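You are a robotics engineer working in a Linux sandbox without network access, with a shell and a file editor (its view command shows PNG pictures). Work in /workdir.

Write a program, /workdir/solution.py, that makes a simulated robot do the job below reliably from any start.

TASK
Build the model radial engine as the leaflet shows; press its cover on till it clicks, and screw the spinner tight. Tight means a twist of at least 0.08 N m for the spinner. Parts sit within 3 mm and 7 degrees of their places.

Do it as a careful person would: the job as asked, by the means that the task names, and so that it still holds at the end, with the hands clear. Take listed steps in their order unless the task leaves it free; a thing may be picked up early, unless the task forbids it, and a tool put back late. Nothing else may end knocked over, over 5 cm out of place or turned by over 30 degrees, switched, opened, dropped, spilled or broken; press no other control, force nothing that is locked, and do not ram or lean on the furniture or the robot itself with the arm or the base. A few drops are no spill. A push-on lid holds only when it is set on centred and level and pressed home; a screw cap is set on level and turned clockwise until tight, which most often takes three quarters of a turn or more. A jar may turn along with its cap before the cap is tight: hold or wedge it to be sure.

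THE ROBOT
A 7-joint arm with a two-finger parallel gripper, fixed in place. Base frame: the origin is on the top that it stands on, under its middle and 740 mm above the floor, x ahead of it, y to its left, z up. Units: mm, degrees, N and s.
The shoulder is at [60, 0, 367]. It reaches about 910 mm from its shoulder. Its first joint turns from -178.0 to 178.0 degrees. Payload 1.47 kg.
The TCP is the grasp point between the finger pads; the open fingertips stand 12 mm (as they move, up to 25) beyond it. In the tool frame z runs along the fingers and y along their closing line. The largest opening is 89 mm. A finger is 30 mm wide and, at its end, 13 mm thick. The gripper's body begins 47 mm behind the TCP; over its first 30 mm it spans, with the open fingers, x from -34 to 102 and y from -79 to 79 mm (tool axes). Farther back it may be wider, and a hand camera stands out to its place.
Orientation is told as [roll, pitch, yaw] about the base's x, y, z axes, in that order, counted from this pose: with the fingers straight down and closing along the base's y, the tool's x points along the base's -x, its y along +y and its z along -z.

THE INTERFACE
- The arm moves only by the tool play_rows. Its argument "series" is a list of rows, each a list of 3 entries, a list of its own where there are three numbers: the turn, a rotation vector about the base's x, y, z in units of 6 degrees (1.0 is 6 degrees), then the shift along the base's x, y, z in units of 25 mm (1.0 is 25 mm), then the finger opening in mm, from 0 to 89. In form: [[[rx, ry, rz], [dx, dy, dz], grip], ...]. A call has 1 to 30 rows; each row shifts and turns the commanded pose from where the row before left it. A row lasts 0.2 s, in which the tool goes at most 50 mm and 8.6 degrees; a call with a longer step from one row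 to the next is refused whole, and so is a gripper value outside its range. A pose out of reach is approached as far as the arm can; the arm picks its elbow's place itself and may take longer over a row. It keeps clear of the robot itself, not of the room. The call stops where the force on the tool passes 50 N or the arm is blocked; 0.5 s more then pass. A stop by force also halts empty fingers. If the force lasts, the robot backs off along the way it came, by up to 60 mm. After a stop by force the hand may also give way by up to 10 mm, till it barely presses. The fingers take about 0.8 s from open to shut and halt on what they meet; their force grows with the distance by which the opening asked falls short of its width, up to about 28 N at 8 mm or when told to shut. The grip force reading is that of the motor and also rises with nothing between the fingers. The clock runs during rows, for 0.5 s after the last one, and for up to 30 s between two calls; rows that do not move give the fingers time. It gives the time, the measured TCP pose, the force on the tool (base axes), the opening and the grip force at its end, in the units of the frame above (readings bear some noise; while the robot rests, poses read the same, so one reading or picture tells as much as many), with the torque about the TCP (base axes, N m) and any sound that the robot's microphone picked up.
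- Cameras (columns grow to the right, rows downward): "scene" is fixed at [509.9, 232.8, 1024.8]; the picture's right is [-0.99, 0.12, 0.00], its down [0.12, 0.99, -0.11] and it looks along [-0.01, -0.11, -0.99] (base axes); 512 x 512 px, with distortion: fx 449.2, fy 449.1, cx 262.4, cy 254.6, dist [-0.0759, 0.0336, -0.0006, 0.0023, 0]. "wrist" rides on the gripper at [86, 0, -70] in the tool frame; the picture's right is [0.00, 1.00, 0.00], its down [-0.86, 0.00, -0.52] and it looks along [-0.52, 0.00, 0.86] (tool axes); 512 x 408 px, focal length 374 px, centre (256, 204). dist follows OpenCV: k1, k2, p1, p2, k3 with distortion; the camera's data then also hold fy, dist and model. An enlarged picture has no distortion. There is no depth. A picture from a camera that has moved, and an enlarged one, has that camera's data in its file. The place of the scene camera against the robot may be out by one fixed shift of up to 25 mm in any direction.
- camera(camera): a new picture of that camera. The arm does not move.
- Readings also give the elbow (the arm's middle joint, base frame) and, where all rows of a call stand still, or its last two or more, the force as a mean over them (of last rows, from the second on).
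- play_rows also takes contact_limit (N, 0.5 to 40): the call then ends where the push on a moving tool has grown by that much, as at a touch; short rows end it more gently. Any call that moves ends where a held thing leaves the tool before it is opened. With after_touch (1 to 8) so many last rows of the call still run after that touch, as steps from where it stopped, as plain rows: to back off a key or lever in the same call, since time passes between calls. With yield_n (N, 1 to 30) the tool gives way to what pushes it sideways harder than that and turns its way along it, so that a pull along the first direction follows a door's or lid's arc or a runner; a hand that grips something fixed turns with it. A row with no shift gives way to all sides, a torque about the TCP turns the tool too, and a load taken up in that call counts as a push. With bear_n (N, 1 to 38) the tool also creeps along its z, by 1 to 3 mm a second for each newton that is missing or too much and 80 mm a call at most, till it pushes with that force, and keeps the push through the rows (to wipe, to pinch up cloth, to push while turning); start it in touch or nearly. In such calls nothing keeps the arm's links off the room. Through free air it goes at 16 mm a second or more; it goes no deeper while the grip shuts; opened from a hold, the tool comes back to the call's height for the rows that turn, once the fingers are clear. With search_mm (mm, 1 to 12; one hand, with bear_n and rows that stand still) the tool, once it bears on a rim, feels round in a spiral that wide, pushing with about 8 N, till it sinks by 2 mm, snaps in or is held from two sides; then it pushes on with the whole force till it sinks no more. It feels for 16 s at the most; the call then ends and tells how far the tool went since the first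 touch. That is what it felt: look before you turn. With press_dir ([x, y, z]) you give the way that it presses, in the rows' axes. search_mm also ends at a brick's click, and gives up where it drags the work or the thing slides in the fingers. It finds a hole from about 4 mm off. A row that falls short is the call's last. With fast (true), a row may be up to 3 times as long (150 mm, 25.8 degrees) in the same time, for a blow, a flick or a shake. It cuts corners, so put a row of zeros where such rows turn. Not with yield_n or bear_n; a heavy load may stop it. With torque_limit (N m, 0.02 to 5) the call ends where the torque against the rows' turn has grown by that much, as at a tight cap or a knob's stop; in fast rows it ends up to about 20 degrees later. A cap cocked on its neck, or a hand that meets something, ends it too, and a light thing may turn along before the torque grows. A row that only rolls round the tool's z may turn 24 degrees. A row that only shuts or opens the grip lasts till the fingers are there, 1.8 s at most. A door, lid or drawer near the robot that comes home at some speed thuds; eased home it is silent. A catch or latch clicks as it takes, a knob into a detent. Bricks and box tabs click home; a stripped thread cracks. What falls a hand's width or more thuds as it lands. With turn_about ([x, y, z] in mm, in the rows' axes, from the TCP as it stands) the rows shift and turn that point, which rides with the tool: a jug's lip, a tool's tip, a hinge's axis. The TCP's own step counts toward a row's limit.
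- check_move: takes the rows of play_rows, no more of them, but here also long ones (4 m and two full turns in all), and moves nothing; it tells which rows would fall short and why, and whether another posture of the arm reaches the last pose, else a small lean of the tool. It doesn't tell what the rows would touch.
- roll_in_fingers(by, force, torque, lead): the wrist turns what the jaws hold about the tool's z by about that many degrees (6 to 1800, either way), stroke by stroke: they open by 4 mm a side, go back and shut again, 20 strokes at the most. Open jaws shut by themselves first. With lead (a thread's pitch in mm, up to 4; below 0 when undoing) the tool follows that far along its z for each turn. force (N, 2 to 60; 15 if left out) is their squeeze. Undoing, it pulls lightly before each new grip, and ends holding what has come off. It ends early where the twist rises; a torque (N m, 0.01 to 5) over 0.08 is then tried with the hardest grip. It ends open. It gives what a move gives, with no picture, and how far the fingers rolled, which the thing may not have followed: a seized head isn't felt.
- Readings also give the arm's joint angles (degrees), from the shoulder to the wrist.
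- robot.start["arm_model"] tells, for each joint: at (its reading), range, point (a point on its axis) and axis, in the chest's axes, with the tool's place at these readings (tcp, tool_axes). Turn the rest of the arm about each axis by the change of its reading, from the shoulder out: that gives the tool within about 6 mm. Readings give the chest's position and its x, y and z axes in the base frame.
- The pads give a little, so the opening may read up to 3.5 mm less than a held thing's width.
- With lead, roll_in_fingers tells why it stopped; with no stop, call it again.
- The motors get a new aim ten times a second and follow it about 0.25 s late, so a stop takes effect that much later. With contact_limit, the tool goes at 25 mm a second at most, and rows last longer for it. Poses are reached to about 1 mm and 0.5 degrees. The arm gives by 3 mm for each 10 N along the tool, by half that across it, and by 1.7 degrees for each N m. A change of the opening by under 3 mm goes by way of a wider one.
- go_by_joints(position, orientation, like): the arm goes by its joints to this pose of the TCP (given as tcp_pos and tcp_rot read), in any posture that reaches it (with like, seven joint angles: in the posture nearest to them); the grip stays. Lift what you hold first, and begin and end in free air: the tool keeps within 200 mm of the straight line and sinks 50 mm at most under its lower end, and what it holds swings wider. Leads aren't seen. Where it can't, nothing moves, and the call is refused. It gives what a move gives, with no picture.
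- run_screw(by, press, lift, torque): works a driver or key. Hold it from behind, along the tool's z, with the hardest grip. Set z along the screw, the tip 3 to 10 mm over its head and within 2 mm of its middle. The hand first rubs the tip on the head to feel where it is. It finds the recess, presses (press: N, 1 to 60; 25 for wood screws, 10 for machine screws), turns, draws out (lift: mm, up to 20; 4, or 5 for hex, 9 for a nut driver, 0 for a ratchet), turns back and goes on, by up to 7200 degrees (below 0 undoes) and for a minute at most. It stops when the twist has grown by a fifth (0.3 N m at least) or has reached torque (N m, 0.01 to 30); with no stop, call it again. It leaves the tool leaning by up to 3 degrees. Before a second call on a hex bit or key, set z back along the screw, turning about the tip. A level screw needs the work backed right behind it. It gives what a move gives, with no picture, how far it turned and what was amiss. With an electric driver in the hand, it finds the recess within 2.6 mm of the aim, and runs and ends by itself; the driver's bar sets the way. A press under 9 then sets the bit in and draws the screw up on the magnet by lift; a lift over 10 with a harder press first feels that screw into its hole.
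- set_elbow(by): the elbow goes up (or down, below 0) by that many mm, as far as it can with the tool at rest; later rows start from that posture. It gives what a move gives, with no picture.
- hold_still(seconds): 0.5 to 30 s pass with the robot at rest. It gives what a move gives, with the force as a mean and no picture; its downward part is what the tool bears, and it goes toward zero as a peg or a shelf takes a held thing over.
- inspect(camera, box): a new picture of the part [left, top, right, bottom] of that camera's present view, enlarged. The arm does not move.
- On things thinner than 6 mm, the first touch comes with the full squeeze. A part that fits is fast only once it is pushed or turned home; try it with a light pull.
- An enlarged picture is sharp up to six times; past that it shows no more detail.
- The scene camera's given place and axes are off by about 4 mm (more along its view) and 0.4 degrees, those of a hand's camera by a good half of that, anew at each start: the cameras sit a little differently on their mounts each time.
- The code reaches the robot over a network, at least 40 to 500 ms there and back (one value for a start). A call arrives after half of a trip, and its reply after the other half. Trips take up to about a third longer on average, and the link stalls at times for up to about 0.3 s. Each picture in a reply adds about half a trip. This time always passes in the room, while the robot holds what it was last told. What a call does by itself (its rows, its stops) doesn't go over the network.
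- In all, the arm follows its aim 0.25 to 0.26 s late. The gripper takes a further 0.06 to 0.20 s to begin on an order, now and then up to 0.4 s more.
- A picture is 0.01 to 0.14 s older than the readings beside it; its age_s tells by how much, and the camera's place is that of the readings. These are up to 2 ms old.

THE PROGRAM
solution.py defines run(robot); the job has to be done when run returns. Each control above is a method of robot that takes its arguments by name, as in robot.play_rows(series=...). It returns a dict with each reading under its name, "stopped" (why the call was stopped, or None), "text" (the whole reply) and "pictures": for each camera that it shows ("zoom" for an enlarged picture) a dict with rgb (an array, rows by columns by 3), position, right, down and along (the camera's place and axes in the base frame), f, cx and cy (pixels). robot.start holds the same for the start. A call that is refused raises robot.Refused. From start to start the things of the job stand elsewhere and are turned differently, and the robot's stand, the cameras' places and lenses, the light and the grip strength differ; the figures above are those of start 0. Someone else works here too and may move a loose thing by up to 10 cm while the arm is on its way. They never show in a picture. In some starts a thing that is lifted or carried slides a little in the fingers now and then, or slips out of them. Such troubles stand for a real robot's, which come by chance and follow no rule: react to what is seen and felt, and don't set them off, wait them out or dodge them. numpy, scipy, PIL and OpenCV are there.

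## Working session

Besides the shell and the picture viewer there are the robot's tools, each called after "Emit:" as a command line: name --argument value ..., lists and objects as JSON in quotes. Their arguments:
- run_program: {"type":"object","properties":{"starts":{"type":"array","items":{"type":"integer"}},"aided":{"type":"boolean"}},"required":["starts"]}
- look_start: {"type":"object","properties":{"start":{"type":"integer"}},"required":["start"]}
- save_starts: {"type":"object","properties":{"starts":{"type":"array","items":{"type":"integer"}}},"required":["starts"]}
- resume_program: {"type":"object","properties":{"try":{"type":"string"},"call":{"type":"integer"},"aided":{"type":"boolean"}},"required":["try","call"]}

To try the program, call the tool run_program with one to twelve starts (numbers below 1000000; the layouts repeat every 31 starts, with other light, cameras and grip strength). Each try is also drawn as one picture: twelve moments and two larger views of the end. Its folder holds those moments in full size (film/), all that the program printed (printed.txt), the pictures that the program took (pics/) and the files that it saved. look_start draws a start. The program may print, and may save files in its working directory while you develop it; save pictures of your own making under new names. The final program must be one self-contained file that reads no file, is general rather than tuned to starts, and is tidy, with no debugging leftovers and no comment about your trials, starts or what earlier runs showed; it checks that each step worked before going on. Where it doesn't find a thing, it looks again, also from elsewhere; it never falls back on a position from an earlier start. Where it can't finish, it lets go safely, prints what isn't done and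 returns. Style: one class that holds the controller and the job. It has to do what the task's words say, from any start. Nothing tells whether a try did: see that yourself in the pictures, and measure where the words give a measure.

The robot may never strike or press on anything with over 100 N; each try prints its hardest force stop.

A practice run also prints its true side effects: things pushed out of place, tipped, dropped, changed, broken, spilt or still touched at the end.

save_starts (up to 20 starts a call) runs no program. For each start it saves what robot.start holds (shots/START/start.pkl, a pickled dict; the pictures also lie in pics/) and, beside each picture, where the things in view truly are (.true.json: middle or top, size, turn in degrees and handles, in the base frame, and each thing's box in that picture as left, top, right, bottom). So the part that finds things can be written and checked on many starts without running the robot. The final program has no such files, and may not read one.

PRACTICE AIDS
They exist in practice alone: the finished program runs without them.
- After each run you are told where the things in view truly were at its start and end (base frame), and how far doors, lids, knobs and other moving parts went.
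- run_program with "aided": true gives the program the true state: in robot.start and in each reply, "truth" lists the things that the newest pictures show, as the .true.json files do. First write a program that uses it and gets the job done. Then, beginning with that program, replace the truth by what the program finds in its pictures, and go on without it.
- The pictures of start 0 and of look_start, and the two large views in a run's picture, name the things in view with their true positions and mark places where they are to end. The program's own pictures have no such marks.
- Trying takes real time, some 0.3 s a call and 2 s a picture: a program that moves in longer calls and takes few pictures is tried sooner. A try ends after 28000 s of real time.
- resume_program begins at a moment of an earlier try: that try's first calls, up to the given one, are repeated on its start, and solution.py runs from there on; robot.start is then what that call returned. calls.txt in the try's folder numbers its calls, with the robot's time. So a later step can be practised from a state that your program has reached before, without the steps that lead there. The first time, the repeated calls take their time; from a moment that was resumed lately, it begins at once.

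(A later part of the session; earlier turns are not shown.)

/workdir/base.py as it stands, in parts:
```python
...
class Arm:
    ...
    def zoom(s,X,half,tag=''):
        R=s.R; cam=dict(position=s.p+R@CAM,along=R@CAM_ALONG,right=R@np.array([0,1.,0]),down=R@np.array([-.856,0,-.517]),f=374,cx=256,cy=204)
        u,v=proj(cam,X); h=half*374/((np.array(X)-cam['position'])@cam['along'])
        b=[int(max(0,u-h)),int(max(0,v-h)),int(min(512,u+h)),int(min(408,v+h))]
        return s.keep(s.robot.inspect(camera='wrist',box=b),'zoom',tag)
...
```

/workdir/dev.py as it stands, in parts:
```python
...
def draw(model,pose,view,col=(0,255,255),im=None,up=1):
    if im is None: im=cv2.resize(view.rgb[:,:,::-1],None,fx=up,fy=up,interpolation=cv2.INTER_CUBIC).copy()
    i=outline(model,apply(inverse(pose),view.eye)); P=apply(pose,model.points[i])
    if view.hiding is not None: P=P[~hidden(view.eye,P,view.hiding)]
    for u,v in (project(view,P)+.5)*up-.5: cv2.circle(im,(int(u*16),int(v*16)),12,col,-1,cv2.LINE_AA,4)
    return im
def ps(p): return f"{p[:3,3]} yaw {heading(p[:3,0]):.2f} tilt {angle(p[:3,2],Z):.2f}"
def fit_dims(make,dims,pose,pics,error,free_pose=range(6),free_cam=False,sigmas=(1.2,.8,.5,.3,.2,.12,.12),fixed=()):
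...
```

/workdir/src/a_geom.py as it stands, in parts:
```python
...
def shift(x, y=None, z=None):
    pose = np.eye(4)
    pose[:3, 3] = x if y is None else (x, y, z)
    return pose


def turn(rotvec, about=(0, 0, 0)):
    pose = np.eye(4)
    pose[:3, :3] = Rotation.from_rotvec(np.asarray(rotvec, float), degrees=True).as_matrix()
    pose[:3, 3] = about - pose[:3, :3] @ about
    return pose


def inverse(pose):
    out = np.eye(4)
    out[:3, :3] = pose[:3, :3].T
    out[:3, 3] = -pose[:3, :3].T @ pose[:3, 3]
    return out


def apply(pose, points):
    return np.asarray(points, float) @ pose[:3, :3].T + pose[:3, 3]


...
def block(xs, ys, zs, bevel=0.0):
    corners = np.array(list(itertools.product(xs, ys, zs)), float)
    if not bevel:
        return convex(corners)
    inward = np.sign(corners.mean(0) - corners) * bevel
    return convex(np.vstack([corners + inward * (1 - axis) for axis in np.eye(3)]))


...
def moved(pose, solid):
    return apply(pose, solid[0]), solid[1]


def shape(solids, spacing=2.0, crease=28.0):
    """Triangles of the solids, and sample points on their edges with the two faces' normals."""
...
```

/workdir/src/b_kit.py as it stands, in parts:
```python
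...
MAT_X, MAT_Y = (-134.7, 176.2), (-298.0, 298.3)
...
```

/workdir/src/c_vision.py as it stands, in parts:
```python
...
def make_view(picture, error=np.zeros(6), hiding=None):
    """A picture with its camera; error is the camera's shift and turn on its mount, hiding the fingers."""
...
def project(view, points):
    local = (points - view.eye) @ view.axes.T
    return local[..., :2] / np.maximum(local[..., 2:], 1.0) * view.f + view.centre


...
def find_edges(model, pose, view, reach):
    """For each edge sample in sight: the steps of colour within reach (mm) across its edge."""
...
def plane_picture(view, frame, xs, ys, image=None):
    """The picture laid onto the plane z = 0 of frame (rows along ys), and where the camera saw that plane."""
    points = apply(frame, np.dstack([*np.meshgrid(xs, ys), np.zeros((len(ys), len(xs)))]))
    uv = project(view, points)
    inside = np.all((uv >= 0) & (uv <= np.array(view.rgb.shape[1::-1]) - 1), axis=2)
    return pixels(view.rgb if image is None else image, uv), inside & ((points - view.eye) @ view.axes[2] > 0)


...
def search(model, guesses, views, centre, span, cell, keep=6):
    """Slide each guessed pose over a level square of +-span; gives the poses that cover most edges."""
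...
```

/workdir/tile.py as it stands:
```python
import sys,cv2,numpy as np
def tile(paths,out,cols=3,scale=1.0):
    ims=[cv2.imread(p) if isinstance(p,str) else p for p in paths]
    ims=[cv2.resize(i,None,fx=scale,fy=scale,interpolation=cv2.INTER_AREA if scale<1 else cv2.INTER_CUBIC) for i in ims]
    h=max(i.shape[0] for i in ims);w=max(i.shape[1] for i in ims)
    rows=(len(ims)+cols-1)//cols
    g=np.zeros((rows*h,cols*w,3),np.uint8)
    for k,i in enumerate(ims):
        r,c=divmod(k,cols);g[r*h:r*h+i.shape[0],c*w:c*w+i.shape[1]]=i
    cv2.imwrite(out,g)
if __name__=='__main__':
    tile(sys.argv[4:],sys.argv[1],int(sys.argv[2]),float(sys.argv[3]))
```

Emit:
run_program --starts '[1,3,4,7,9,10,12,13,15]'

```text
start 1: the program ran to its end; ended at 42 s after 21 calls; force stops 0; side effects: none; picture: runs/009_start1/film.png
truly, at the start (base frame, mm): exhaust ring middle [839.0, 26.0, 13.0], turned -47.0 degrees; finned cylinder middle [413.0, 137.0, 21.0], turned 103.0 degrees; finned cylinder middle [428.0, 277.0, 11.0], turned 173.0 degrees; finned cylinder middle [317.0, 199.0, 21.0], turned -51.0 degrees; finned cylinder middle [494.0, 237.0, 21.0], turned 64.0 degrees; finned cylinder middle [245.0, 232.0, 21.0], turned 161.0 degrees; finned cylinder middle [314.0, 117.0, 21.0], turned -167.0 degrees; finned cylinder middle [221.0, 63.0, 21.0], turned -10.0 degrees; ignition ring middle [825.0, 185.0, 15.0], turned 101.0 degrees; large gear middle [617.0, 273.0, 5.0], turned -19.0 degrees; small gear middle [491.0, -59.0, 15.0], turned 158.0 degrees; small gear middle [556.0, 206.0, 15.0], turned 157.0 degrees; small gear middle [608.0, 227.0, 15.0], turned -114.0 degrees; gear housing middle [720.0, 213.0, 22.0], turned -180.0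 degrees; propeller middle [330.0, -37.0, 16.0], turned -180.0 degrees; hub plate middle [526.0, -15.0, 19.0], turned -180.0 degrees
truly, at the end (base frame, mm): exhaust ring middle [839.0, 26.0, 13.0], turned -47.0 degrees; finned cylinder middle [413.0, 137.0, 21.0], turned 103.0 degrees; finned cylinder middle [428.0, 277.0, 11.0], turned 173.0 degrees; finned cylinder middle [317.0, 199.0, 21.0], turned -51.0 degrees; finned cylinder middle [494.0, 237.0, 21.0], turned 64.0 degrees; finned cylinder middle [245.0, 232.0, 21.0], turned 161.0 degrees; finned cylinder middle [314.0, 117.0, 21.0], turned -167.0 degrees; finned cylinder middle [221.0, 63.0, 21.0], turned -10.0 degrees; ignition ring middle [825.0, 185.0, 15.0], turned 101.0 degrees; large gear middle [617.0, 273.0, 5.0], turned -19.0 degrees; small gear middle [491.0, -59.0, 15.0], turned 158.0 degrees; small gear middle [556.0, 206.0, 15.0], turned 157.0 degrees; small gear middle [608.0, 227.0, 15.0], turned -114.0 degrees; gear housing middle [720.0, 213.0, 22.0], turned -180.0 degrees; propeller middle [330.0, -37.0, 16.0], turned -180.0 degrees; hub plate middle [526.0, -15.0, 19.0], turned -180.0 degrees
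engine 0.7356125356125356 0.463004530854387 [520.09 120.18  10.  ] -89.86661028443844 [-0.64  0.04 -0.21 -0.02 -0.2   0.07]
33.09076452255249 28.3
44.84669518470764 41.2 [-16.6, 17.2, 28.7, 103.5, -20.2, 37.0, 22.5]

start 3: the program ran to its end; ended at 39 s after 21 calls; force stops 0; side effects: none; picture: runs/009_start3/film.png
truly, at the start (base frame, mm): exhaust ring middle [692.0, -53.0, 16.0], turned -180.0 degrees; finned cylinder middle [574.0, 197.0, 21.0], turned -122.0 degrees; finned cylinder middle [565.0, 69.0, 21.0], turned 71.0 degrees; finned cylinder middle [498.0, 178.0, 21.0], turned -82.0 degrees; finned cylinder middle [247.0, 136.0, 21.0], turned 17.0 degrees; finned cylinder middle [389.0, -94.0, 21.0], turned -11.0 degrees; finned cylinder middle [163.0, 82.0, 19.0], turned -33.0 degrees; finned cylinder middle [256.0, 223.0, 17.0], turned -78.0 degrees; ignition ring middle [702.0, 67.0, 16.0], turned -180.0 degrees; large gear middle [330.0, 54.0, 15.0], turned -40.0 degrees; small gear middle [600.0, 148.0, 15.0], turned -92.0 degrees; small gear middle [293.0, 18.0, 15.0], turned -12.0 degrees; small gear middle [674.0, 222.0, 5.0], turned -129.0 degrees; gear housing middle [753.0, 159.0, 22.0], turned 140.0 degrees; propeller middle [275.0, -41.0, 16.0], turned 178.0 degrees; hub plate middle [476.0, -65.0, 19.0], turned -180.0 degrees
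truly, at the end (base frame, mm): exhaust ring middle [692.0, -53.0, 16.0], turned -180.0 degrees; finned cylinder middle [574.0, 197.0, 21.0], turned -122.0 degrees; finned cylinder middle [565.0, 69.0, 21.0], turned 71.0 degrees; finned cylinder middle [498.0, 178.0, 21.0], turned -82.0 degrees; finned cylinder middle [247.0, 136.0, 21.0], turned 17.0 degrees; finned cylinder middle [389.0, -94.0, 21.0], turned -11.0 degrees; finned cylinder middle [163.0, 82.0, 19.0], turned -33.0 degrees; finned cylinder middle [256.0, 223.0, 17.0], turned -78.0 degrees; ignition ring middle [702.0, 67.0, 16.0], turned -180.0 degrees; large gear middle [330.0, 54.0, 15.0], turned -40.0 degrees; small gear middle [600.0, 148.0, 15.0], turned -92.0 degrees; small gear middle [293.0, 18.0, 15.0], turned -12.0 degrees; small gear middle [674.0, 222.0, 5.0], turned -129.0 degrees; gear housing middle [753.0, 159.0, 22.0], turned 140.0 degrees; propeller middle [275.0, -41.0, 16.0], turned 178.0 degrees; hub plate middle [476.0, -65.0, 19.0], turned -180.0 degrees
engine 0.6818613485280152 0.47783865352940047 [469.38  69.55  10.  ] -89.96292824119917 [ 0.15 -1.69  1.36 -0.14 -0.1   0.08]
34.4994854927063 26.4
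44.944655895233154 38.3 [-33.0, 5.3, 38.5, 118.1, -10.2, 32.1, 11.9]

start 4: the program ran to its end; ended at 37 s after 21 calls; force stops 0; side effects: none; picture: runs/009_start4/film.png
truly, at the start (base frame, mm): exhaust ring middle [759.0, 128.0, 16.0], turned 177.0 degrees; finned cylinder middle [564.0, 386.0, 21.0], turned 18.0 degrees; finned cylinder middle [266.0, 431.0, 11.0], turned -35.0 degrees; finned cylinder middle [251.0, 348.0, 21.0], turned 148.0 degrees; finned cylinder middle [172.0, 283.0, 21.0], turned 15.0 degrees; finned cylinder middle [183.0, 202.0, 21.0], turned -93.0 degrees; finned cylinder middle [447.0, 374.0, 21.0], turned -98.0 degrees; finned cylinder middle [342.0, 428.0, 11.0], turned -55.0 degrees; ignition ring middle [702.0, 267.0, 16.0], turned 180.0 degrees; large gear middle [584.0, 198.0, 15.0], turned -135.0 degrees; small gear middle [795.0, 344.0, 5.0], turned 48.0 degrees; small gear middle [386.0, 172.0, 15.0], turned -64.0 degrees; small gear middle [546.0, 204.0, 15.0], turned 166.0 degrees; gear housing middle [676.0, 417.0, 19.0], turned 99.0 degrees; propeller middle [280.0, 113.0, 16.0], turned 180.0 degrees; hub plate middle [476.0, 135.0, 19.0], turned 180.0 degrees
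truly, at the end (base frame, mm): exhaust ring middle [759.0, 128.0, 16.0], turned 177.0 degrees; finned cylinder middle [564.0, 386.0, 21.0], turned 18.0 degrees; finned cylinder middle [266.0, 431.0, 11.0], turned -35.0 degrees; finned cylinder middle [251.0, 348.0, 21.0], turned 148.0 degrees; finned cylinder middle [172.0, 283.0, 21.0], turned 15.0 degrees; finned cylinder middle [183.0, 202.0, 21.0], turned -93.0 degrees; finned cylinder middle [447.0, 374.0, 21.0], turned -98.0 degrees; finned cylinder middle [342.0, 428.0, 11.0], turned -55.0 degrees; ignition ring middle [702.0, 267.0, 16.0], turned 180.0 degrees; large gear middle [584.0, 198.0, 15.0], turned -135.0 degrees; small gear middle [795.0, 344.0, 5.0], turned 48.0 degrees; small gear middle [386.0, 172.0, 15.0], turned -64.0 degrees; small gear middle [546.0, 204.0, 15.0], turned 166.0 degrees; gear housing middle [676.0, 417.0, 19.0], turned 99.0 degrees; propeller middle [280.0, 113.0, 16.0], turned 180.0 degrees; hub plate middle [476.0, 135.0, 19.0], turned 180.0 degrees
engine 0.7086419753086419 0.3997288141079204 [469.86 270.55  10.  ] -89.90917327425116 [ 2.66 -1.89  2.41  0.06 -0.3  -0.11]
31.573286294937134 25.3
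42.575799226760864 36.7 [-23.3, 24.8, 57.5, 101.4, -45.4, 48.6, 53.4]

start 7: the program ran to its end; ended at 46 s after 21 calls; force stops 0; side effects: none; picture: runs/009_start7/film.png
truly, at the start (base frame, mm): exhaust ring middle [682.0, -31.0, 16.0], turned 179.0 degrees; finned cylinder middle [154.0, 76.0, 11.0], turned 78.0 degrees; finned cylinder middle [334.0, 112.0, 21.0], turned -180.0 degrees; finned cylinder middle [615.0, 158.0, 21.0], turned 91.0 degrees; finned cylinder middle [368.0, -33.0, 21.0], turned -117.0 degrees; finned cylinder middle [332.0, 186.0, 21.0], turned -168.0 degrees; finned cylinder middle [150.0, 198.0, 11.0], turned -94.0 degrees; finned cylinder middle [177.0, -24.0, 21.0], turned 157.0 degrees; ignition ring middle [454.0, 209.0, 15.0], turned -51.0 degrees; large gear middle [602.0, 235.0, 5.0], turned 174.0 degrees; small gear middle [698.0, -101.0, 15.0], turned -64.0 degrees; small gear middle [810.0, -74.0, 5.0], turned 37.0 degrees; small gear middle [584.0, 114.0, 15.0], turned -87.0 degrees; gear housing middle [670.0, 163.0, 22.0], turned 180.0 degrees; propeller middle [280.0, -87.0, 16.0], turned 180.0 degrees; hub plate middle [476.0, -65.0, 19.0], turned 180.0 degrees
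truly, at the end (base frame, mm): exhaust ring middle [682.0, -31.0, 16.0], turned 179.0 degrees; finned cylinder middle [154.0, 76.0, 11.0], turned 78.0 degrees; finned cylinder middle [334.0, 112.0, 21.0], turned -180.0 degrees; finned cylinder middle [615.0, 158.0, 21.0], turned 91.0 degrees; finned cylinder middle [368.0, -33.0, 21.0], turned -117.0 degrees; finned cylinder middle [332.0, 186.0, 21.0], turned -168.0 degrees; finned cylinder middle [150.0, 198.0, 11.0], turned -94.0 degrees; finned cylinder middle [177.0, -24.0, 21.0], turned 157.0 degrees; ignition ring middle [454.0, 209.0, 15.0], turned -51.0 degrees; large gear middle [602.0, 235.0, 5.0], turned 174.0 degrees; small gear middle [698.0, -101.0, 15.0], turned -64.0 degrees; small gear middle [810.0, -74.0, 5.0], turned 37.0 degrees; small gear middle [584.0, 114.0, 15.0], turned -87.0 degrees; gear housing middle [670.0, 163.0, 22.0], turned 180.0 degrees; propeller middle [280.0, -87.0, 16.0], turned 180.0 degrees; hub plate middle [476.0, -65.0, 19.0], turned 180.0 degrees
engine 0.7584045584045584 0.4359551618427176 [470.36  69.46  10.  ] -90.03323186483256 [-0.28  1.93  0.8  -0.05  0.1   0.15]
36.010313987731934 29.9
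47.301774978637695 44.9 [-35.6, 6.1, 41.2, 117.7, -10.8, 32.1, 12.4]

start 9: the program ran to its end; ended at 39 s after 21 calls; force stops 0; side effects: none; picture: runs/009_start9/film.png
truly, at the start (base frame, mm): exhaust ring middle [758.0, -23.0, 13.0], turned -81.0 degrees; finned cylinder middle [158.0, 322.0, 11.0], turned 56.0 degrees; finned cylinder middle [157.0, 239.0, 17.0], turned 137.0 degrees; finned cylinder middle [205.0, 181.0, 21.0], turned 1.0 degrees; finned cylinder middle [336.0, 295.0, 21.0], turned 27.0 degrees; finned cylinder middle [288.0, 161.0, 21.0], turned 138.0 degrees; finned cylinder middle [176.0, 107.0, 21.0], turned -86.0 degrees; finned cylinder middle [238.0, 65.0, 21.0], turned 162.0 degrees; ignition ring middle [482.0, 284.0, 16.0], turned 5.0 degrees; large gear middle [573.0, 279.0, 15.0], turned 96.0 degrees; small gear middle [658.0, 148.0, 15.0], turned -39.0 degrees; small gear middle [366.0, 106.0, 15.0], turned 61.0 degrees; small gear middle [750.0, 261.0, 15.0], turned 142.0 degrees; gear housing middle [754.0, 102.0, 22.0], turned 112.0 degrees; propeller middle [280.0, 13.0, 16.0], turned -180.0 degrees; hub plate middle [476.0, 35.0, 19.0], turned -180.0 degrees
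truly, at the end (base frame, mm): exhaust ring middle [758.0, -23.0, 13.0], turned -81.0 degrees; finned cylinder middle [158.0, 322.0, 11.0], turned 56.0 degrees; finned cylinder middle [157.0, 239.0, 17.0], turned 137.0 degrees; finned cylinder middle [205.0, 181.0, 21.0], turned 1.0 degrees; finned cylinder middle [336.0, 295.0, 21.0], turned 27.0 degrees; finned cylinder middle [288.0, 161.0, 21.0], turned 138.0 degrees; finned cylinder middle [176.0, 107.0, 21.0], turned -86.0 degrees; finned cylinder middle [238.0, 65.0, 21.0], turned 162.0 degrees; ignition ring middle [482.0, 284.0, 16.0], turned 5.0 degrees; large gear middle [573.0, 279.0, 15.0], turned 96.0 degrees; small gear middle [658.0, 148.0, 15.0], turned -39.0 degrees; small gear middle [366.0, 106.0, 15.0], turned 61.0 degrees; small gear middle [750.0, 261.0, 15.0], turned 142.0 degrees; gear housing middle [754.0, 102.0, 22.0], turned 112.0 degrees; propeller middle [280.0, 13.0, 16.0], turned -180.0 degrees; hub plate middle [476.0, 35.0, 19.0], turned -180.0 degrees
engine 0.8034188034188035 0.4076444949359857 [469.65 169.43  10.  ] -90.00160477762714 [-2.15 -0.51  0.15 -0.16 -0.01  0.06]
35.69056010246277 26.9
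45.089133739471436 38.6 [-17.8, 10.1, 34.9, 112.5, -21.8, 35.6, 30.5]

start 10: the program ran to its end; ended at 39 s after 21 calls; force stops 0; side effects: none; picture: runs/009_start10/film.png
truly, at the start (base frame, mm): exhaust ring middle [757.0, -23.0, 13.0], turned -93.0 degrees; finned cylinder middle [402.0, 256.0, 21.0], turned 16.0 degrees; finned cylinder middle [426.0, 9.0, 21.0], turned -112.0 degrees; finned cylinder middle [630.0, 44.0, 21.0], turned -114.0 degrees; finned cylinder middle [289.0, 96.0, 21.0], turned -157.0 degrees; finned cylinder middle [474.0, 284.0, 21.0], turned 31.0 degrees; finned cylinder middle [324.0, 8.0, 21.0], turned 16.0 degrees; ignition ring middle [795.0, 166.0, 13.0], turned -166.0 degrees; large gear middle [399.0, 313.0, 10.0], turned -22.0 degrees; small gear middle [452.0, 338.0, 5.0], turned -46.0 degrees; small gear middle [490.0, 89.0, 15.0], turned -95.0 degrees; small gear middle [351.0, 59.0, 15.0], turned -25.0 degrees; gear housing middle [639.0, 319.0, 18.0], turned -67.0 degrees; propeller middle [174.0, 68.0, 16.0], turned 89.0 degrees; hub plate middle [476.0, 35.0, 19.0], turned 180.0 degrees; crankcase cover middle [558.0, 33.0, 21.0], turned 180.0 degrees
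truly, at the end (base frame, mm): exhaust ring middle [757.0, -23.0, 13.0], turned -93.0 degrees; finned cylinder middle [402.0, 256.0, 21.0], turned 16.0 degrees; finned cylinder middle [183.0, 256.0, 21.0], turned 147.0 degrees; finned cylinder middle [426.0, 9.0, 21.0], turned -112.0 degrees; finned cylinder middle [630.0, 44.0, 21.0], turned -114.0 degrees; finned cylinder middle [289.0, 96.0, 21.0], turned -157.0 degrees; finned cylinder middle [474.0, 284.0, 21.0], turned 31.0 degrees; finned cylinder middle [324.0, 8.0, 21.0], turned 16.0 degrees; ignition ring middle [795.0, 166.0, 13.0], turned -166.0 degrees; large gear middle [399.0, 313.0, 10.0], turned -22.0 degrees; small gear middle [452.0, 338.0, 5.0], turned -46.0 degrees; small gear middle [490.0, 89.0, 15.0], turned -95.0 degrees; small gear middle [351.0, 59.0, 15.0], turned -25.0 degrees; gear housing middle [639.0, 319.0, 18.0], turned -67.0 degrees; propeller middle [174.0, 68.0, 16.0], turned 89.0 degrees; hub plate middle [476.0, 35.0, 19.0], turned 180.0 degrees
engine 0.8075973409306743 0.4147326757939061 [469.21 169.7   10.  ] -89.78343046457036 [ 0.54 -0.02 -6.98 -0.02 -0.03  0.29]
31.471628427505493 26.3
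42.20271968841553 38.5 [-18.7, 9.7, 35.9, 112.7, -21.3, 36.1, 30.2]

start 12: the program ran to its end; ended at 36 s after 21 calls; force stops 0; side effects: none; picture: runs/009_start12/film.png
truly, at the start (base frame, mm): exhaust ring middle [812.0, -124.0, 12.0], turned -111.0 degrees; finned cylinder middle [414.0, -9.0, 21.0], turned -173.0 degrees; finned cylinder middle [422.0, 70.0, 21.0], turned -64.0 degrees; finned cylinder middle [421.0, 225.0, 11.0], turned -20.0 degrees; finned cylinder middle [537.0, 204.0, 21.0], turned 149.0 degrees; finned cylinder middle [210.0, 128.0, 18.0], turned -154.0 degrees; finned cylinder middle [360.0, 154.0, 21.0], turned -31.0 degrees; finned cylinder middle [400.0, -97.0, 21.0], turned -139.0 degrees; ignition ring middle [830.0, 56.0, 15.0], turned 12.0 degrees; large gear middle [507.0, -123.0, 10.0], turned -82.0 degrees; small gear middle [834.0, 179.0, 7.0], turned -89.0 degrees; small gear middle [335.0, 202.0, 15.0], turned -179.0 degrees; small gear middle [726.0, 48.0, 15.0], turned -18.0 degrees; gear housing middle [748.0, 154.0, 22.0], turned -77.0 degrees; hub plate middle [526.0, -65.0, 19.0], turned -180.0 degrees; crankcase cover middle [608.0, -67.0, 21.0], turned -180.0 degrees
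truly, at the end (base frame, mm): exhaust ring middle [812.0, -124.0, 12.0], turned -111.0 degrees; finned cylinder middle [414.0, -9.0, 21.0], turned -173.0 degrees; finned cylinder middle [422.0, 70.0, 21.0], turned -64.0 degrees; finned cylinder middle [421.0, 225.0, 11.0], turned -20.0 degrees; finned cylinder middle [537.0, 204.0, 21.0], turned 149.0 degrees; finned cylinder middle [210.0, 128.0, 18.0], turned -154.0 degrees; finned cylinder middle [360.0, 154.0, 21.0], turned -31.0 degrees; finned cylinder middle [400.0, -97.0, 21.0], turned -139.0 degrees; ignition ring middle [830.0, 56.0, 15.0], turned 12.0 degrees; large gear middle [507.0, -123.0, 10.0], turned -82.0 degrees; small gear middle [834.0, 179.0, 7.0], turned -89.0 degrees; small gear middle [335.0, 202.0, 15.0], turned -179.0 degrees; small gear middle [726.0, 48.0, 15.0], turned -18.0 degrees; gear housing middle [748.0, 154.0, 22.0], turned -77.0 degrees; propeller middle [280.0, -116.0, 15.0], turned -92.0 degrees; hub plate middle [526.0, -65.0, 19.0], turned -180.0 degrees
engine 0.7280151946818614 0.4680557914237634 [519.72  70.13  10.  ] -89.85167089805388 [ 0.38  1.11  2.61  0.26 -0.06  0.06]
33.658947467803955 25.3
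42.84449791908264 35.6 [-3.1, 13.9, 8.5, 106.3, -7.1, 34.0, 9.4]

start 13: the program ran to its end; ended at 36 s after 21 calls; force stops 0; side effects: none; picture: runs/009_start13/film.png
truly, at the start (base frame, mm): exhaust ring middle [822.0, 41.0, 16.0], turned -173.0 degrees; finned cylinder middle [535.0, 321.0, 11.0], turned -173.0 degrees; finned cylinder middle [311.0, 189.0, 21.0], turned -170.0 degrees; finned cylinder middle [359.0, 321.0, 17.0], turned -81.0 degrees; finned cylinder middle [477.0, 34.0, 21.0], turned 77.0 degrees; finned cylinder middle [279.0, 311.0, 19.0], turned -63.0 degrees; finned cylinder middle [442.0, 300.0, 21.0], turned -103.0 degrees; finned cylinder middle [185.0, 259.0, 11.0], turned -84.0 degrees; ignition ring middle [841.0, 226.0, 13.0], turned 11.0 degrees; large gear middle [384.0, 261.0, 15.0], turned -40.0 degrees; small gear middle [622.0, 325.0, 5.0], turned -101.0 degrees; small gear middle [779.0, 124.0, 15.0], turned -167.0 degrees; small gear middle [607.0, 188.0, 15.0], turned -142.0 degrees; gear housing middle [708.0, 298.0, 22.0], turned -8.0 degrees; propeller middle [377.0, 62.0, 16.0], turned 56.0 degrees; hub plate middle [526.0, 35.0, 19.0], turned -180.0 degrees
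truly, at the end (base frame, mm): exhaust ring middle [822.0, 41.0, 16.0], turned -173.0 degrees; finned cylinder middle [535.0, 321.0, 11.0], turned -173.0 degrees; finned cylinder middle [311.0, 189.0, 21.0], turned -170.0 degrees; finned cylinder middle [359.0, 321.0, 17.0], turned -81.0 degrees; finned cylinder middle [477.0, 34.0, 21.0], turned 77.0 degrees; finned cylinder middle [279.0, 311.0, 19.0], turned -63.0 degrees; finned cylinder middle [442.0, 300.0, 21.0], turned -103.0 degrees; finned cylinder middle [185.0, 259.0, 11.0], turned -84.0 degrees; ignition ring middle [841.0, 226.0, 13.0], turned 11.0 degrees; large gear middle [384.0, 261.0, 15.0], turned -40.0 degrees; small gear middle [622.0, 325.0, 5.0], turned -101.0 degrees; small gear middle [779.0, 124.0, 15.0], turned -167.0 degrees; small gear middle [607.0, 188.0, 15.0], turned -142.0 degrees; gear housing middle [708.0, 298.0, 22.0], turned -8.0 degrees; propeller middle [377.0, 62.0, 16.0], turned 56.0 degrees; hub plate middle [526.0, 35.0, 19.0], turned -180.0 degrees
engine 0.7680911680911681 0.46676571545668877 [520.8  170.38  10.  ] -90.02684194309563 [ 0.58 -1.04  0.45  0.28 -0.03 -0.13]
33.29616832733154 24.7
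42.89348316192627 35.5 [5.1, 17.4, 10.5, 100.7, -15.6, 37.7, 24.6]

start 15: the program ran to its end; ended at 38 s after 21 calls; force stops 0; side effects: none; picture: runs/009_start15/film.png
truly, at the start (base frame, mm): exhaust ring middle [732.0, 83.0, 16.0], turned 3.0 degrees; finned cylinder middle [663.0, 268.0, 21.0], turned 82.0 degrees; finned cylinder middle [356.0, 96.0, 21.0], turned -41.0 degrees; finned cylinder middle [317.0, 241.0, 21.0], turned 75.0 degrees; finned cylinder middle [598.0, 37.0, 21.0], turned -98.0 degrees; finned cylinder middle [231.0, 331.0, 11.0], turned -17.0 degrees; finned cylinder middle [379.0, 321.0, 11.0], turned -17.0 degrees; finned cylinder middle [297.0, 343.0, 11.0], turned 4.0 degrees; ignition ring middle [828.0, 243.0, 14.0], turned 98.0 degrees; large gear middle [356.0, 157.0, 15.0], turned 177.0 degrees; small gear middle [719.0, -10.0, 15.0], turned 116.0 degrees; small gear middle [606.0, 217.0, 15.0], turned 155.0 degrees; small gear middle [436.0, 156.0, 15.0], turned -36.0 degrees; gear housing middle [735.0, 239.0, 22.0], turned 9.0 degrees; propeller middle [269.0, 75.0, 16.0], turned 78.0 degrees; hub plate middle [526.0, 35.0, 19.0], turned -180.0 degrees
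truly, at the end (base frame, mm): exhaust ring middle [732.0, 83.0, 16.0], turned 3.0 degrees; finned cylinder middle [663.0, 268.0, 21.0], turned 82.0 degrees; finned cylinder middle [356.0, 96.0, 21.0], turned -41.0 degrees; finned cylinder middle [317.0, 241.0, 21.0], turned 75.0 degrees; finned cylinder middle [598.0, 37.0, 21.0], turned -98.0 degrees; finned cylinder middle [231.0, 331.0, 11.0], turned -17.0 degrees; finned cylinder middle [379.0, 321.0, 11.0], turned -17.0 degrees; finned cylinder middle [297.0, 343.0, 11.0], turned 4.0 degrees; ignition ring middle [828.0, 243.0, 14.0], turned 98.0 degrees; large gear middle [356.0, 157.0, 15.0], turned 177.0 degrees; small gear middle [719.0, -10.0, 15.0], turned 116.0 degrees; small gear middle [606.0, 217.0, 15.0], turned 155.0 degrees; small gear middle [436.0, 156.0, 15.0], turned -36.0 degrees; gear housing middle [735.0, 239.0, 22.0], turned 9.0 degrees; propeller middle [269.0, 75.0, 16.0], turned 78.0 degrees; hub plate middle [526.0, 35.0, 19.0], turned -180.0 degrees
engine 0.6605887939221272 0.4170021336340679 [520.58 170.09  10.  ] -90.07756879965282 [-0.11 -1.25  1.69  0.06 -0.27  0.06]
28.59918761253357 26.1
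37.85098600387573 37.3 [5.4, 17.4, 10.0, 100.9, -15.5, 37.5, 24.8]
```

```bash
cd /workdir && cat >> dev.py <<'E'
def load_pic(png):
    d=json.load(open(png[:-4]+'.json')); d={k:(np.array(v) if isinstance(v,list) else v) for k,v in d.items()}
    d['rgb']=cv2.imread(png)[:,:,::-1].copy(); return d
def load_survey(s):
    r=sorted(glob.glob(f'/workdir/runs/00[89]_start{s}'))[-1]; st=pickle.load(open(r+'/state.pkl','rb'))
    return st['engine'],[make_view(load_pic(p),st['err']) for p in sorted(glob.glob(r+'/pics/*zoom.png'))[-6:]],st['err']
SURV=[1,2,3,4,7,9,10,11,12,13,15]
E
python3 - <<'E'
from dev import *
ims=[]
for s in SURV:
    E,V,_=load_survey(s)
    xs,ys=np.arange(-230,300.),np.arange(-420,420.)
    out=np.zeros((len(ys),len(xs),3),np.uint8); best=np.full(out.shape[:2],1e9)
    for v in V:
        f,ins=plane_picture(v,E,xs,ys)
        uv=project(v,apply(E,np.dstack([*np.meshgrid(xs,ys),np.zeros(ins.shape)]))); d=np.where(ins,np.abs((uv-[256,204])/[256,204]).max(2),1e9)
        out[d<best]=f[d<best]; best=np.minimum(best,d)
    ims.append(out[:,:,::-1].copy())
tile(ims[:8],'/tmp/a.png',4,0.9)
E
```

```text
(no output)
```

View /tmp/a.png

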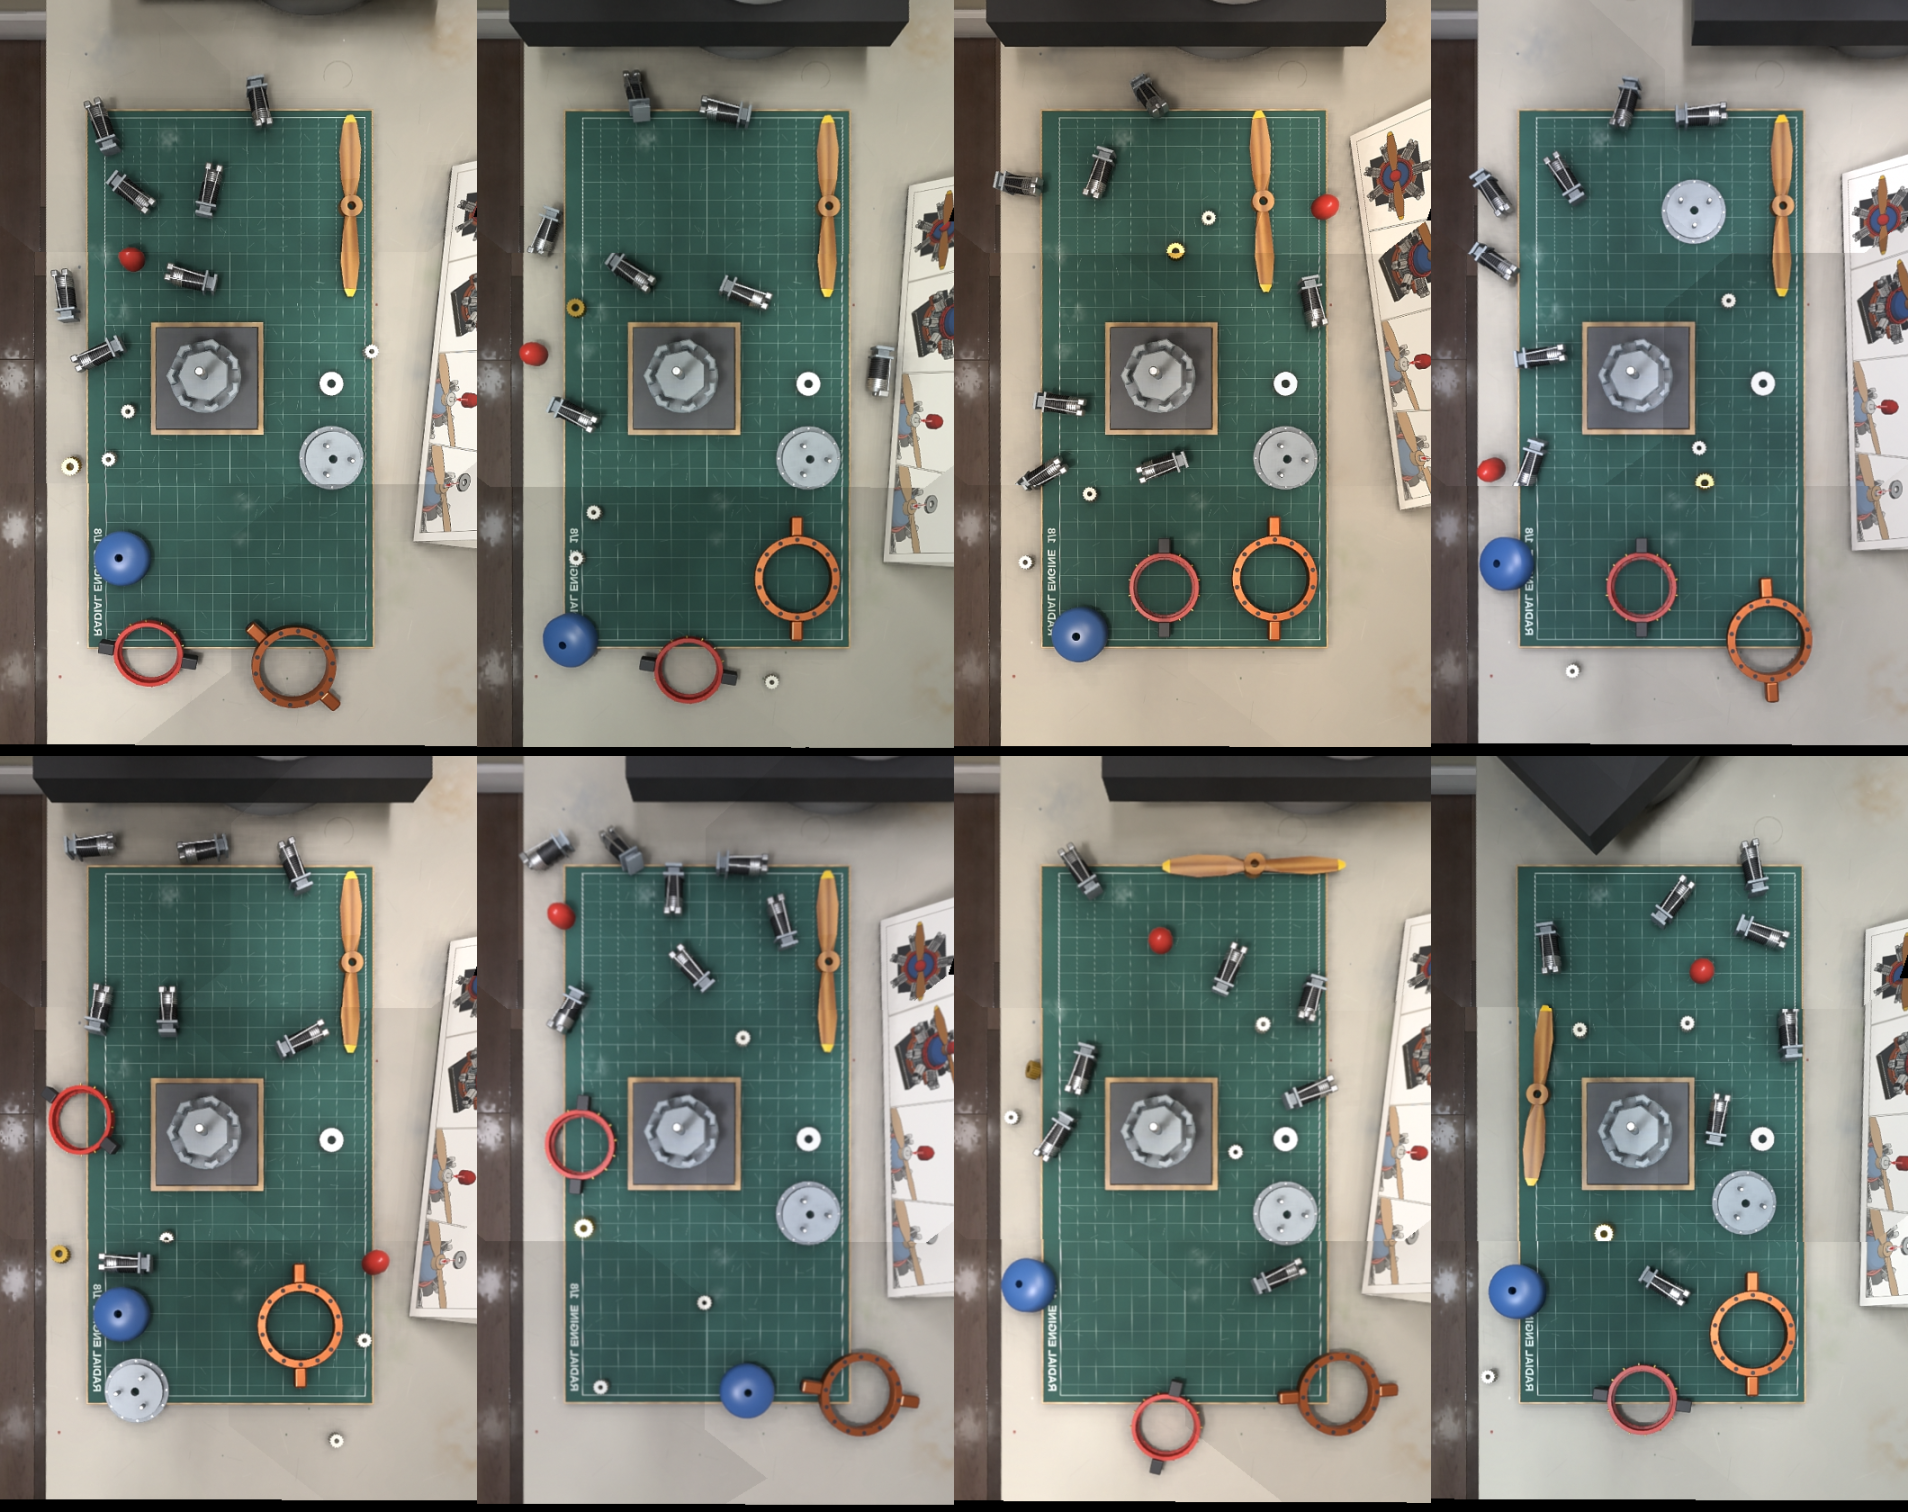

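```bash
cd /workdir && python3 - <<'E'
from dev import *
E,V,err=load_survey(3)
def leaf(w=212,sl=45,t=3,L=300):
    return shape([moved(turn(-Y*sl),block((0,L),(-w,w),(0,t)))],6)
pose=E@shift(240,-55,-10)@turn(Z*-7)
best=search(leaf(L=80),[E@shift(240,-30,-10)@turn(Z*a) for a in range(-15,16,1)],V,apply(E,(240,-30,-5)),80,2,keep=3)
for b in best: print(ps(inverse(E)@b))
pics=[v.picture for v in V if find_edges(leaf(),best[0],v,3) is not None]
d,P,_=fit_dims(leaf,dict(w=212,sl=45,t=3,L=300),best[0],pics,err,free_pose=(0,1,5),sigmas=(6,4,3,2,1,.5),fixed=('L',))
tile([draw(leaf(**d),P,make_view(p,err)) for p in pics],'/tmp/a.png',3,1.2)
E
```

```text
[160.03  18.05 -10.01] yaw -10.00 tilt 0.00
[160.03  22.05 -10.01] yaw -9.00 tilt 0.00
[160.02   0.05 -10.01] yaw -11.00 tilt 0.00
[489.35 -91.48  -0.02] yaw -100.60 tilt 0.01 err [ 0.15 -1.69  1.36 -0.14 -0.1   0.08] match [0.16 0.17 0.14 0.06] rms 0.495
{'w': 212.14, 'sl': 44.52, 't': 3.03, 'L': 300.0}
```

View /tmp/a.png

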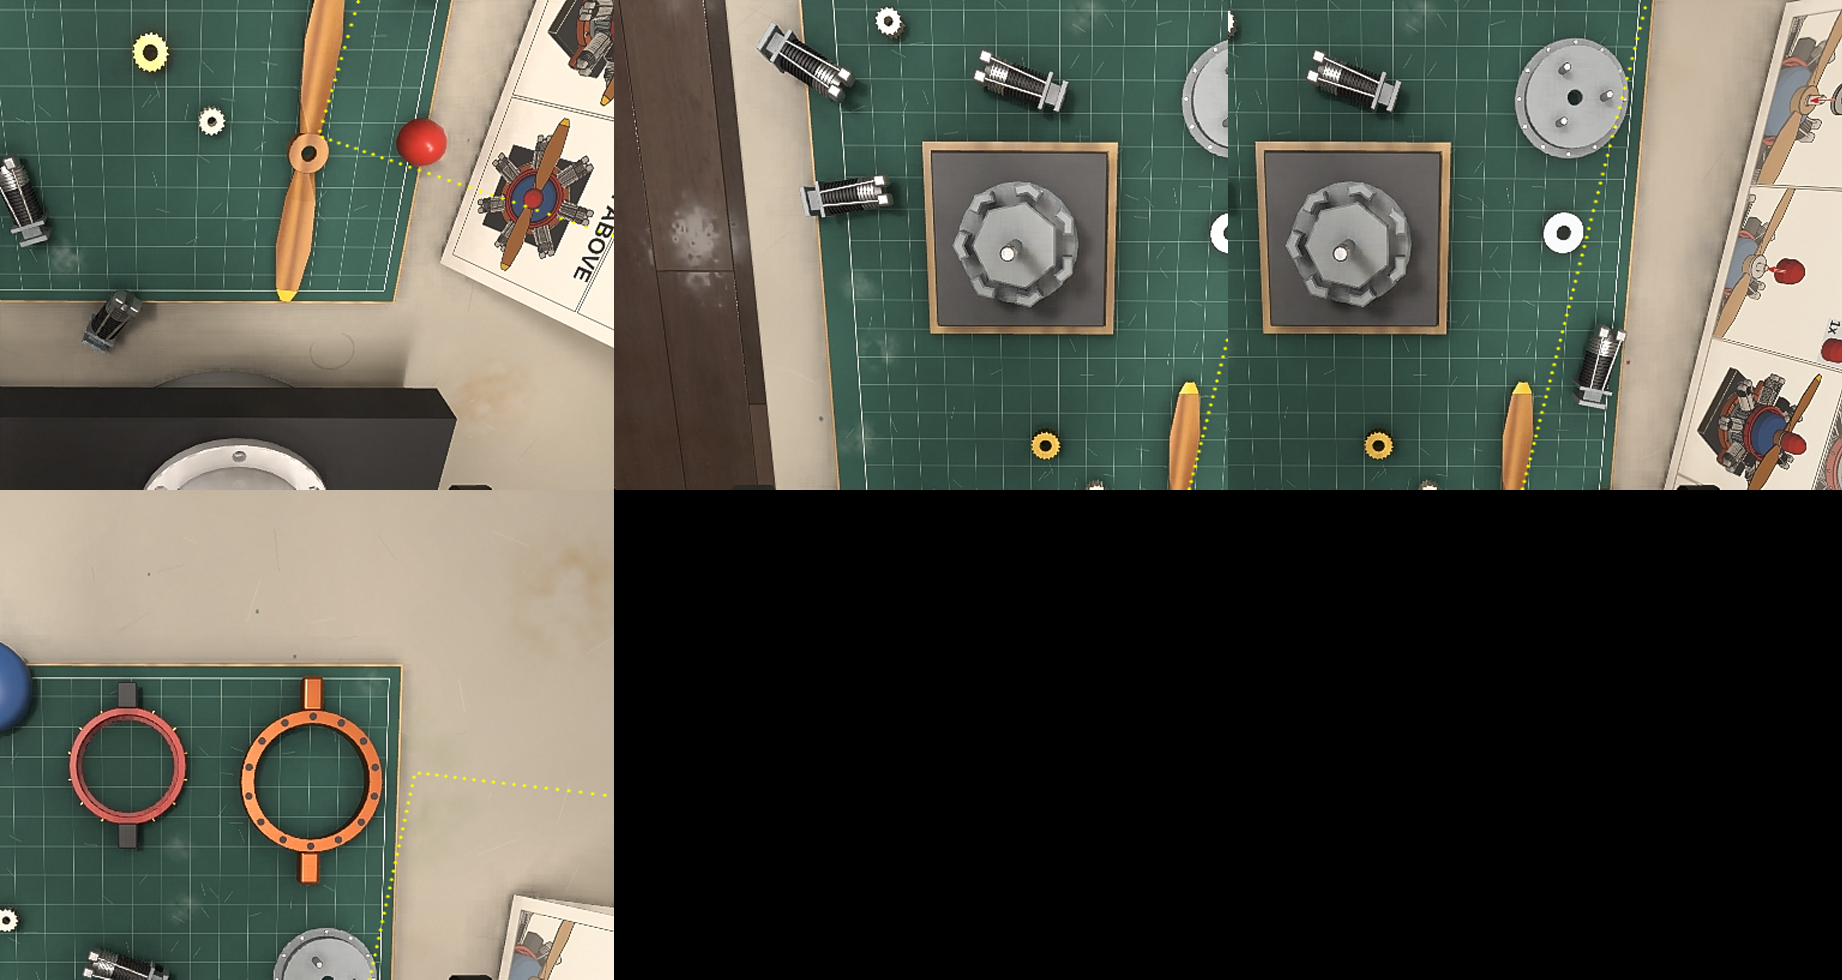

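```bash
cd /workdir && cat > src/e_find.py <<'E'
# ---------------------------------------------------------------- finding loose parts
# Plans are pictures of the mat's plane with 1 mm cells; columns run along the mat's x, rows along its y.

PLAN_X, PLAN_Y = np.arange(-200.0, 330.0), np.arange(-410.0, 410.0)
PLAN = np.dstack([*np.meshgrid(PLAN_X, PLAN_Y), np.zeros((len(PLAN_Y), len(PLAN_X)))])


def off_mat(points):
    """How far points, given in the mat's frame, lie outside the mat (below 0: inside)."""
    x, y = points[..., 0], points[..., 1]
    return np.maximum.reduce([MAT_X[0] - x, x - MAT_X[1], MAT_Y[0] - y, y - MAT_Y[1]])


def backdrop(tone, zone):
    """The slowly changing colour that most of the zone has."""
    small, zone = tone[::4, ::4], zone[::4, ::4]
    plain = np.median(small[zone], axis=0) if zone.any() else np.zeros(3, np.float32)
    colour = plain
    for _ in range(6):
        weight = (zone & (np.abs(small - colour).max(2) < 0.13)).astype(np.float32)[..., None]
        colour = (cv2.GaussianBlur(small * weight, (0, 0), 4) + 1e-4 * plain) / (cv2.GaussianBlur(weight, (0, 0), 4)[..., None] + 1e-4)
    return cv2.resize(colour.astype(np.float32), tone.shape[1::-1])


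def make_plan(views, mat):
    """Colours of the plan, how much each cell stands out from mat and table, and the view that shows it best."""
    plan = Record(rgb=np.zeros(PLAN.shape, np.float32), odd=np.zeros(PLAN.shape[:2], np.float32), view=np.zeros(PLAN.shape[:2], int))
    margin, outside = np.zeros(PLAN.shape[:2]), off_mat(PLAN)
    for number, view in enumerate(views):
        flat, inside = plane_picture(view, mat, PLAN_X, PLAN_Y)
        tone = np.log(cv2.medianBlur(flat, 5).astype(np.float32) + 20)
        odd = np.ones(inside.shape, np.float32)
        for zone, near, limit in ((outside < -3, outside < 5, 0.5), ((outside > 3) & (outside < 45), outside > -5, 0.3)):
            change = tone - backdrop(tone, zone & inside)
            size = np.abs(change.mean(2)) + 2.5 * change.std(2)
            odd = np.where(near, np.minimum(odd, np.clip(2 * size / limit - 1, 0, 1)), odd)
        depth = ndimage.distance_transform_edt(np.pad(inside, 1))[1:-1, 1:-1]
        better = depth > margin
        plan.rgb[better], plan.odd[better], plan.view[better] = flat[better], odd[better], number
        margin = np.maximum(margin, depth)
    return plan
E
python3 - <<'E'
from dev import *
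ims=[]
for s in SURV:
    E,V,_=load_survey(s); t=time.time()
    p=make_plan(V,E); print(round(time.time()-t,2),end=' ')
    im=p.rgb[:,:,::-1]*0.4; im[...,1]+=p.odd*150;im[...,2]+=p.odd*150
    ims.append(im.astype(np.uint8))
tile(ims[1:],'/tmp/a.png',5,0.72)
E
```

```text
2.3 2.02 2.02 2.04 2.06 2.06 2.05 1.84 1.83 2.07 1.76 
```

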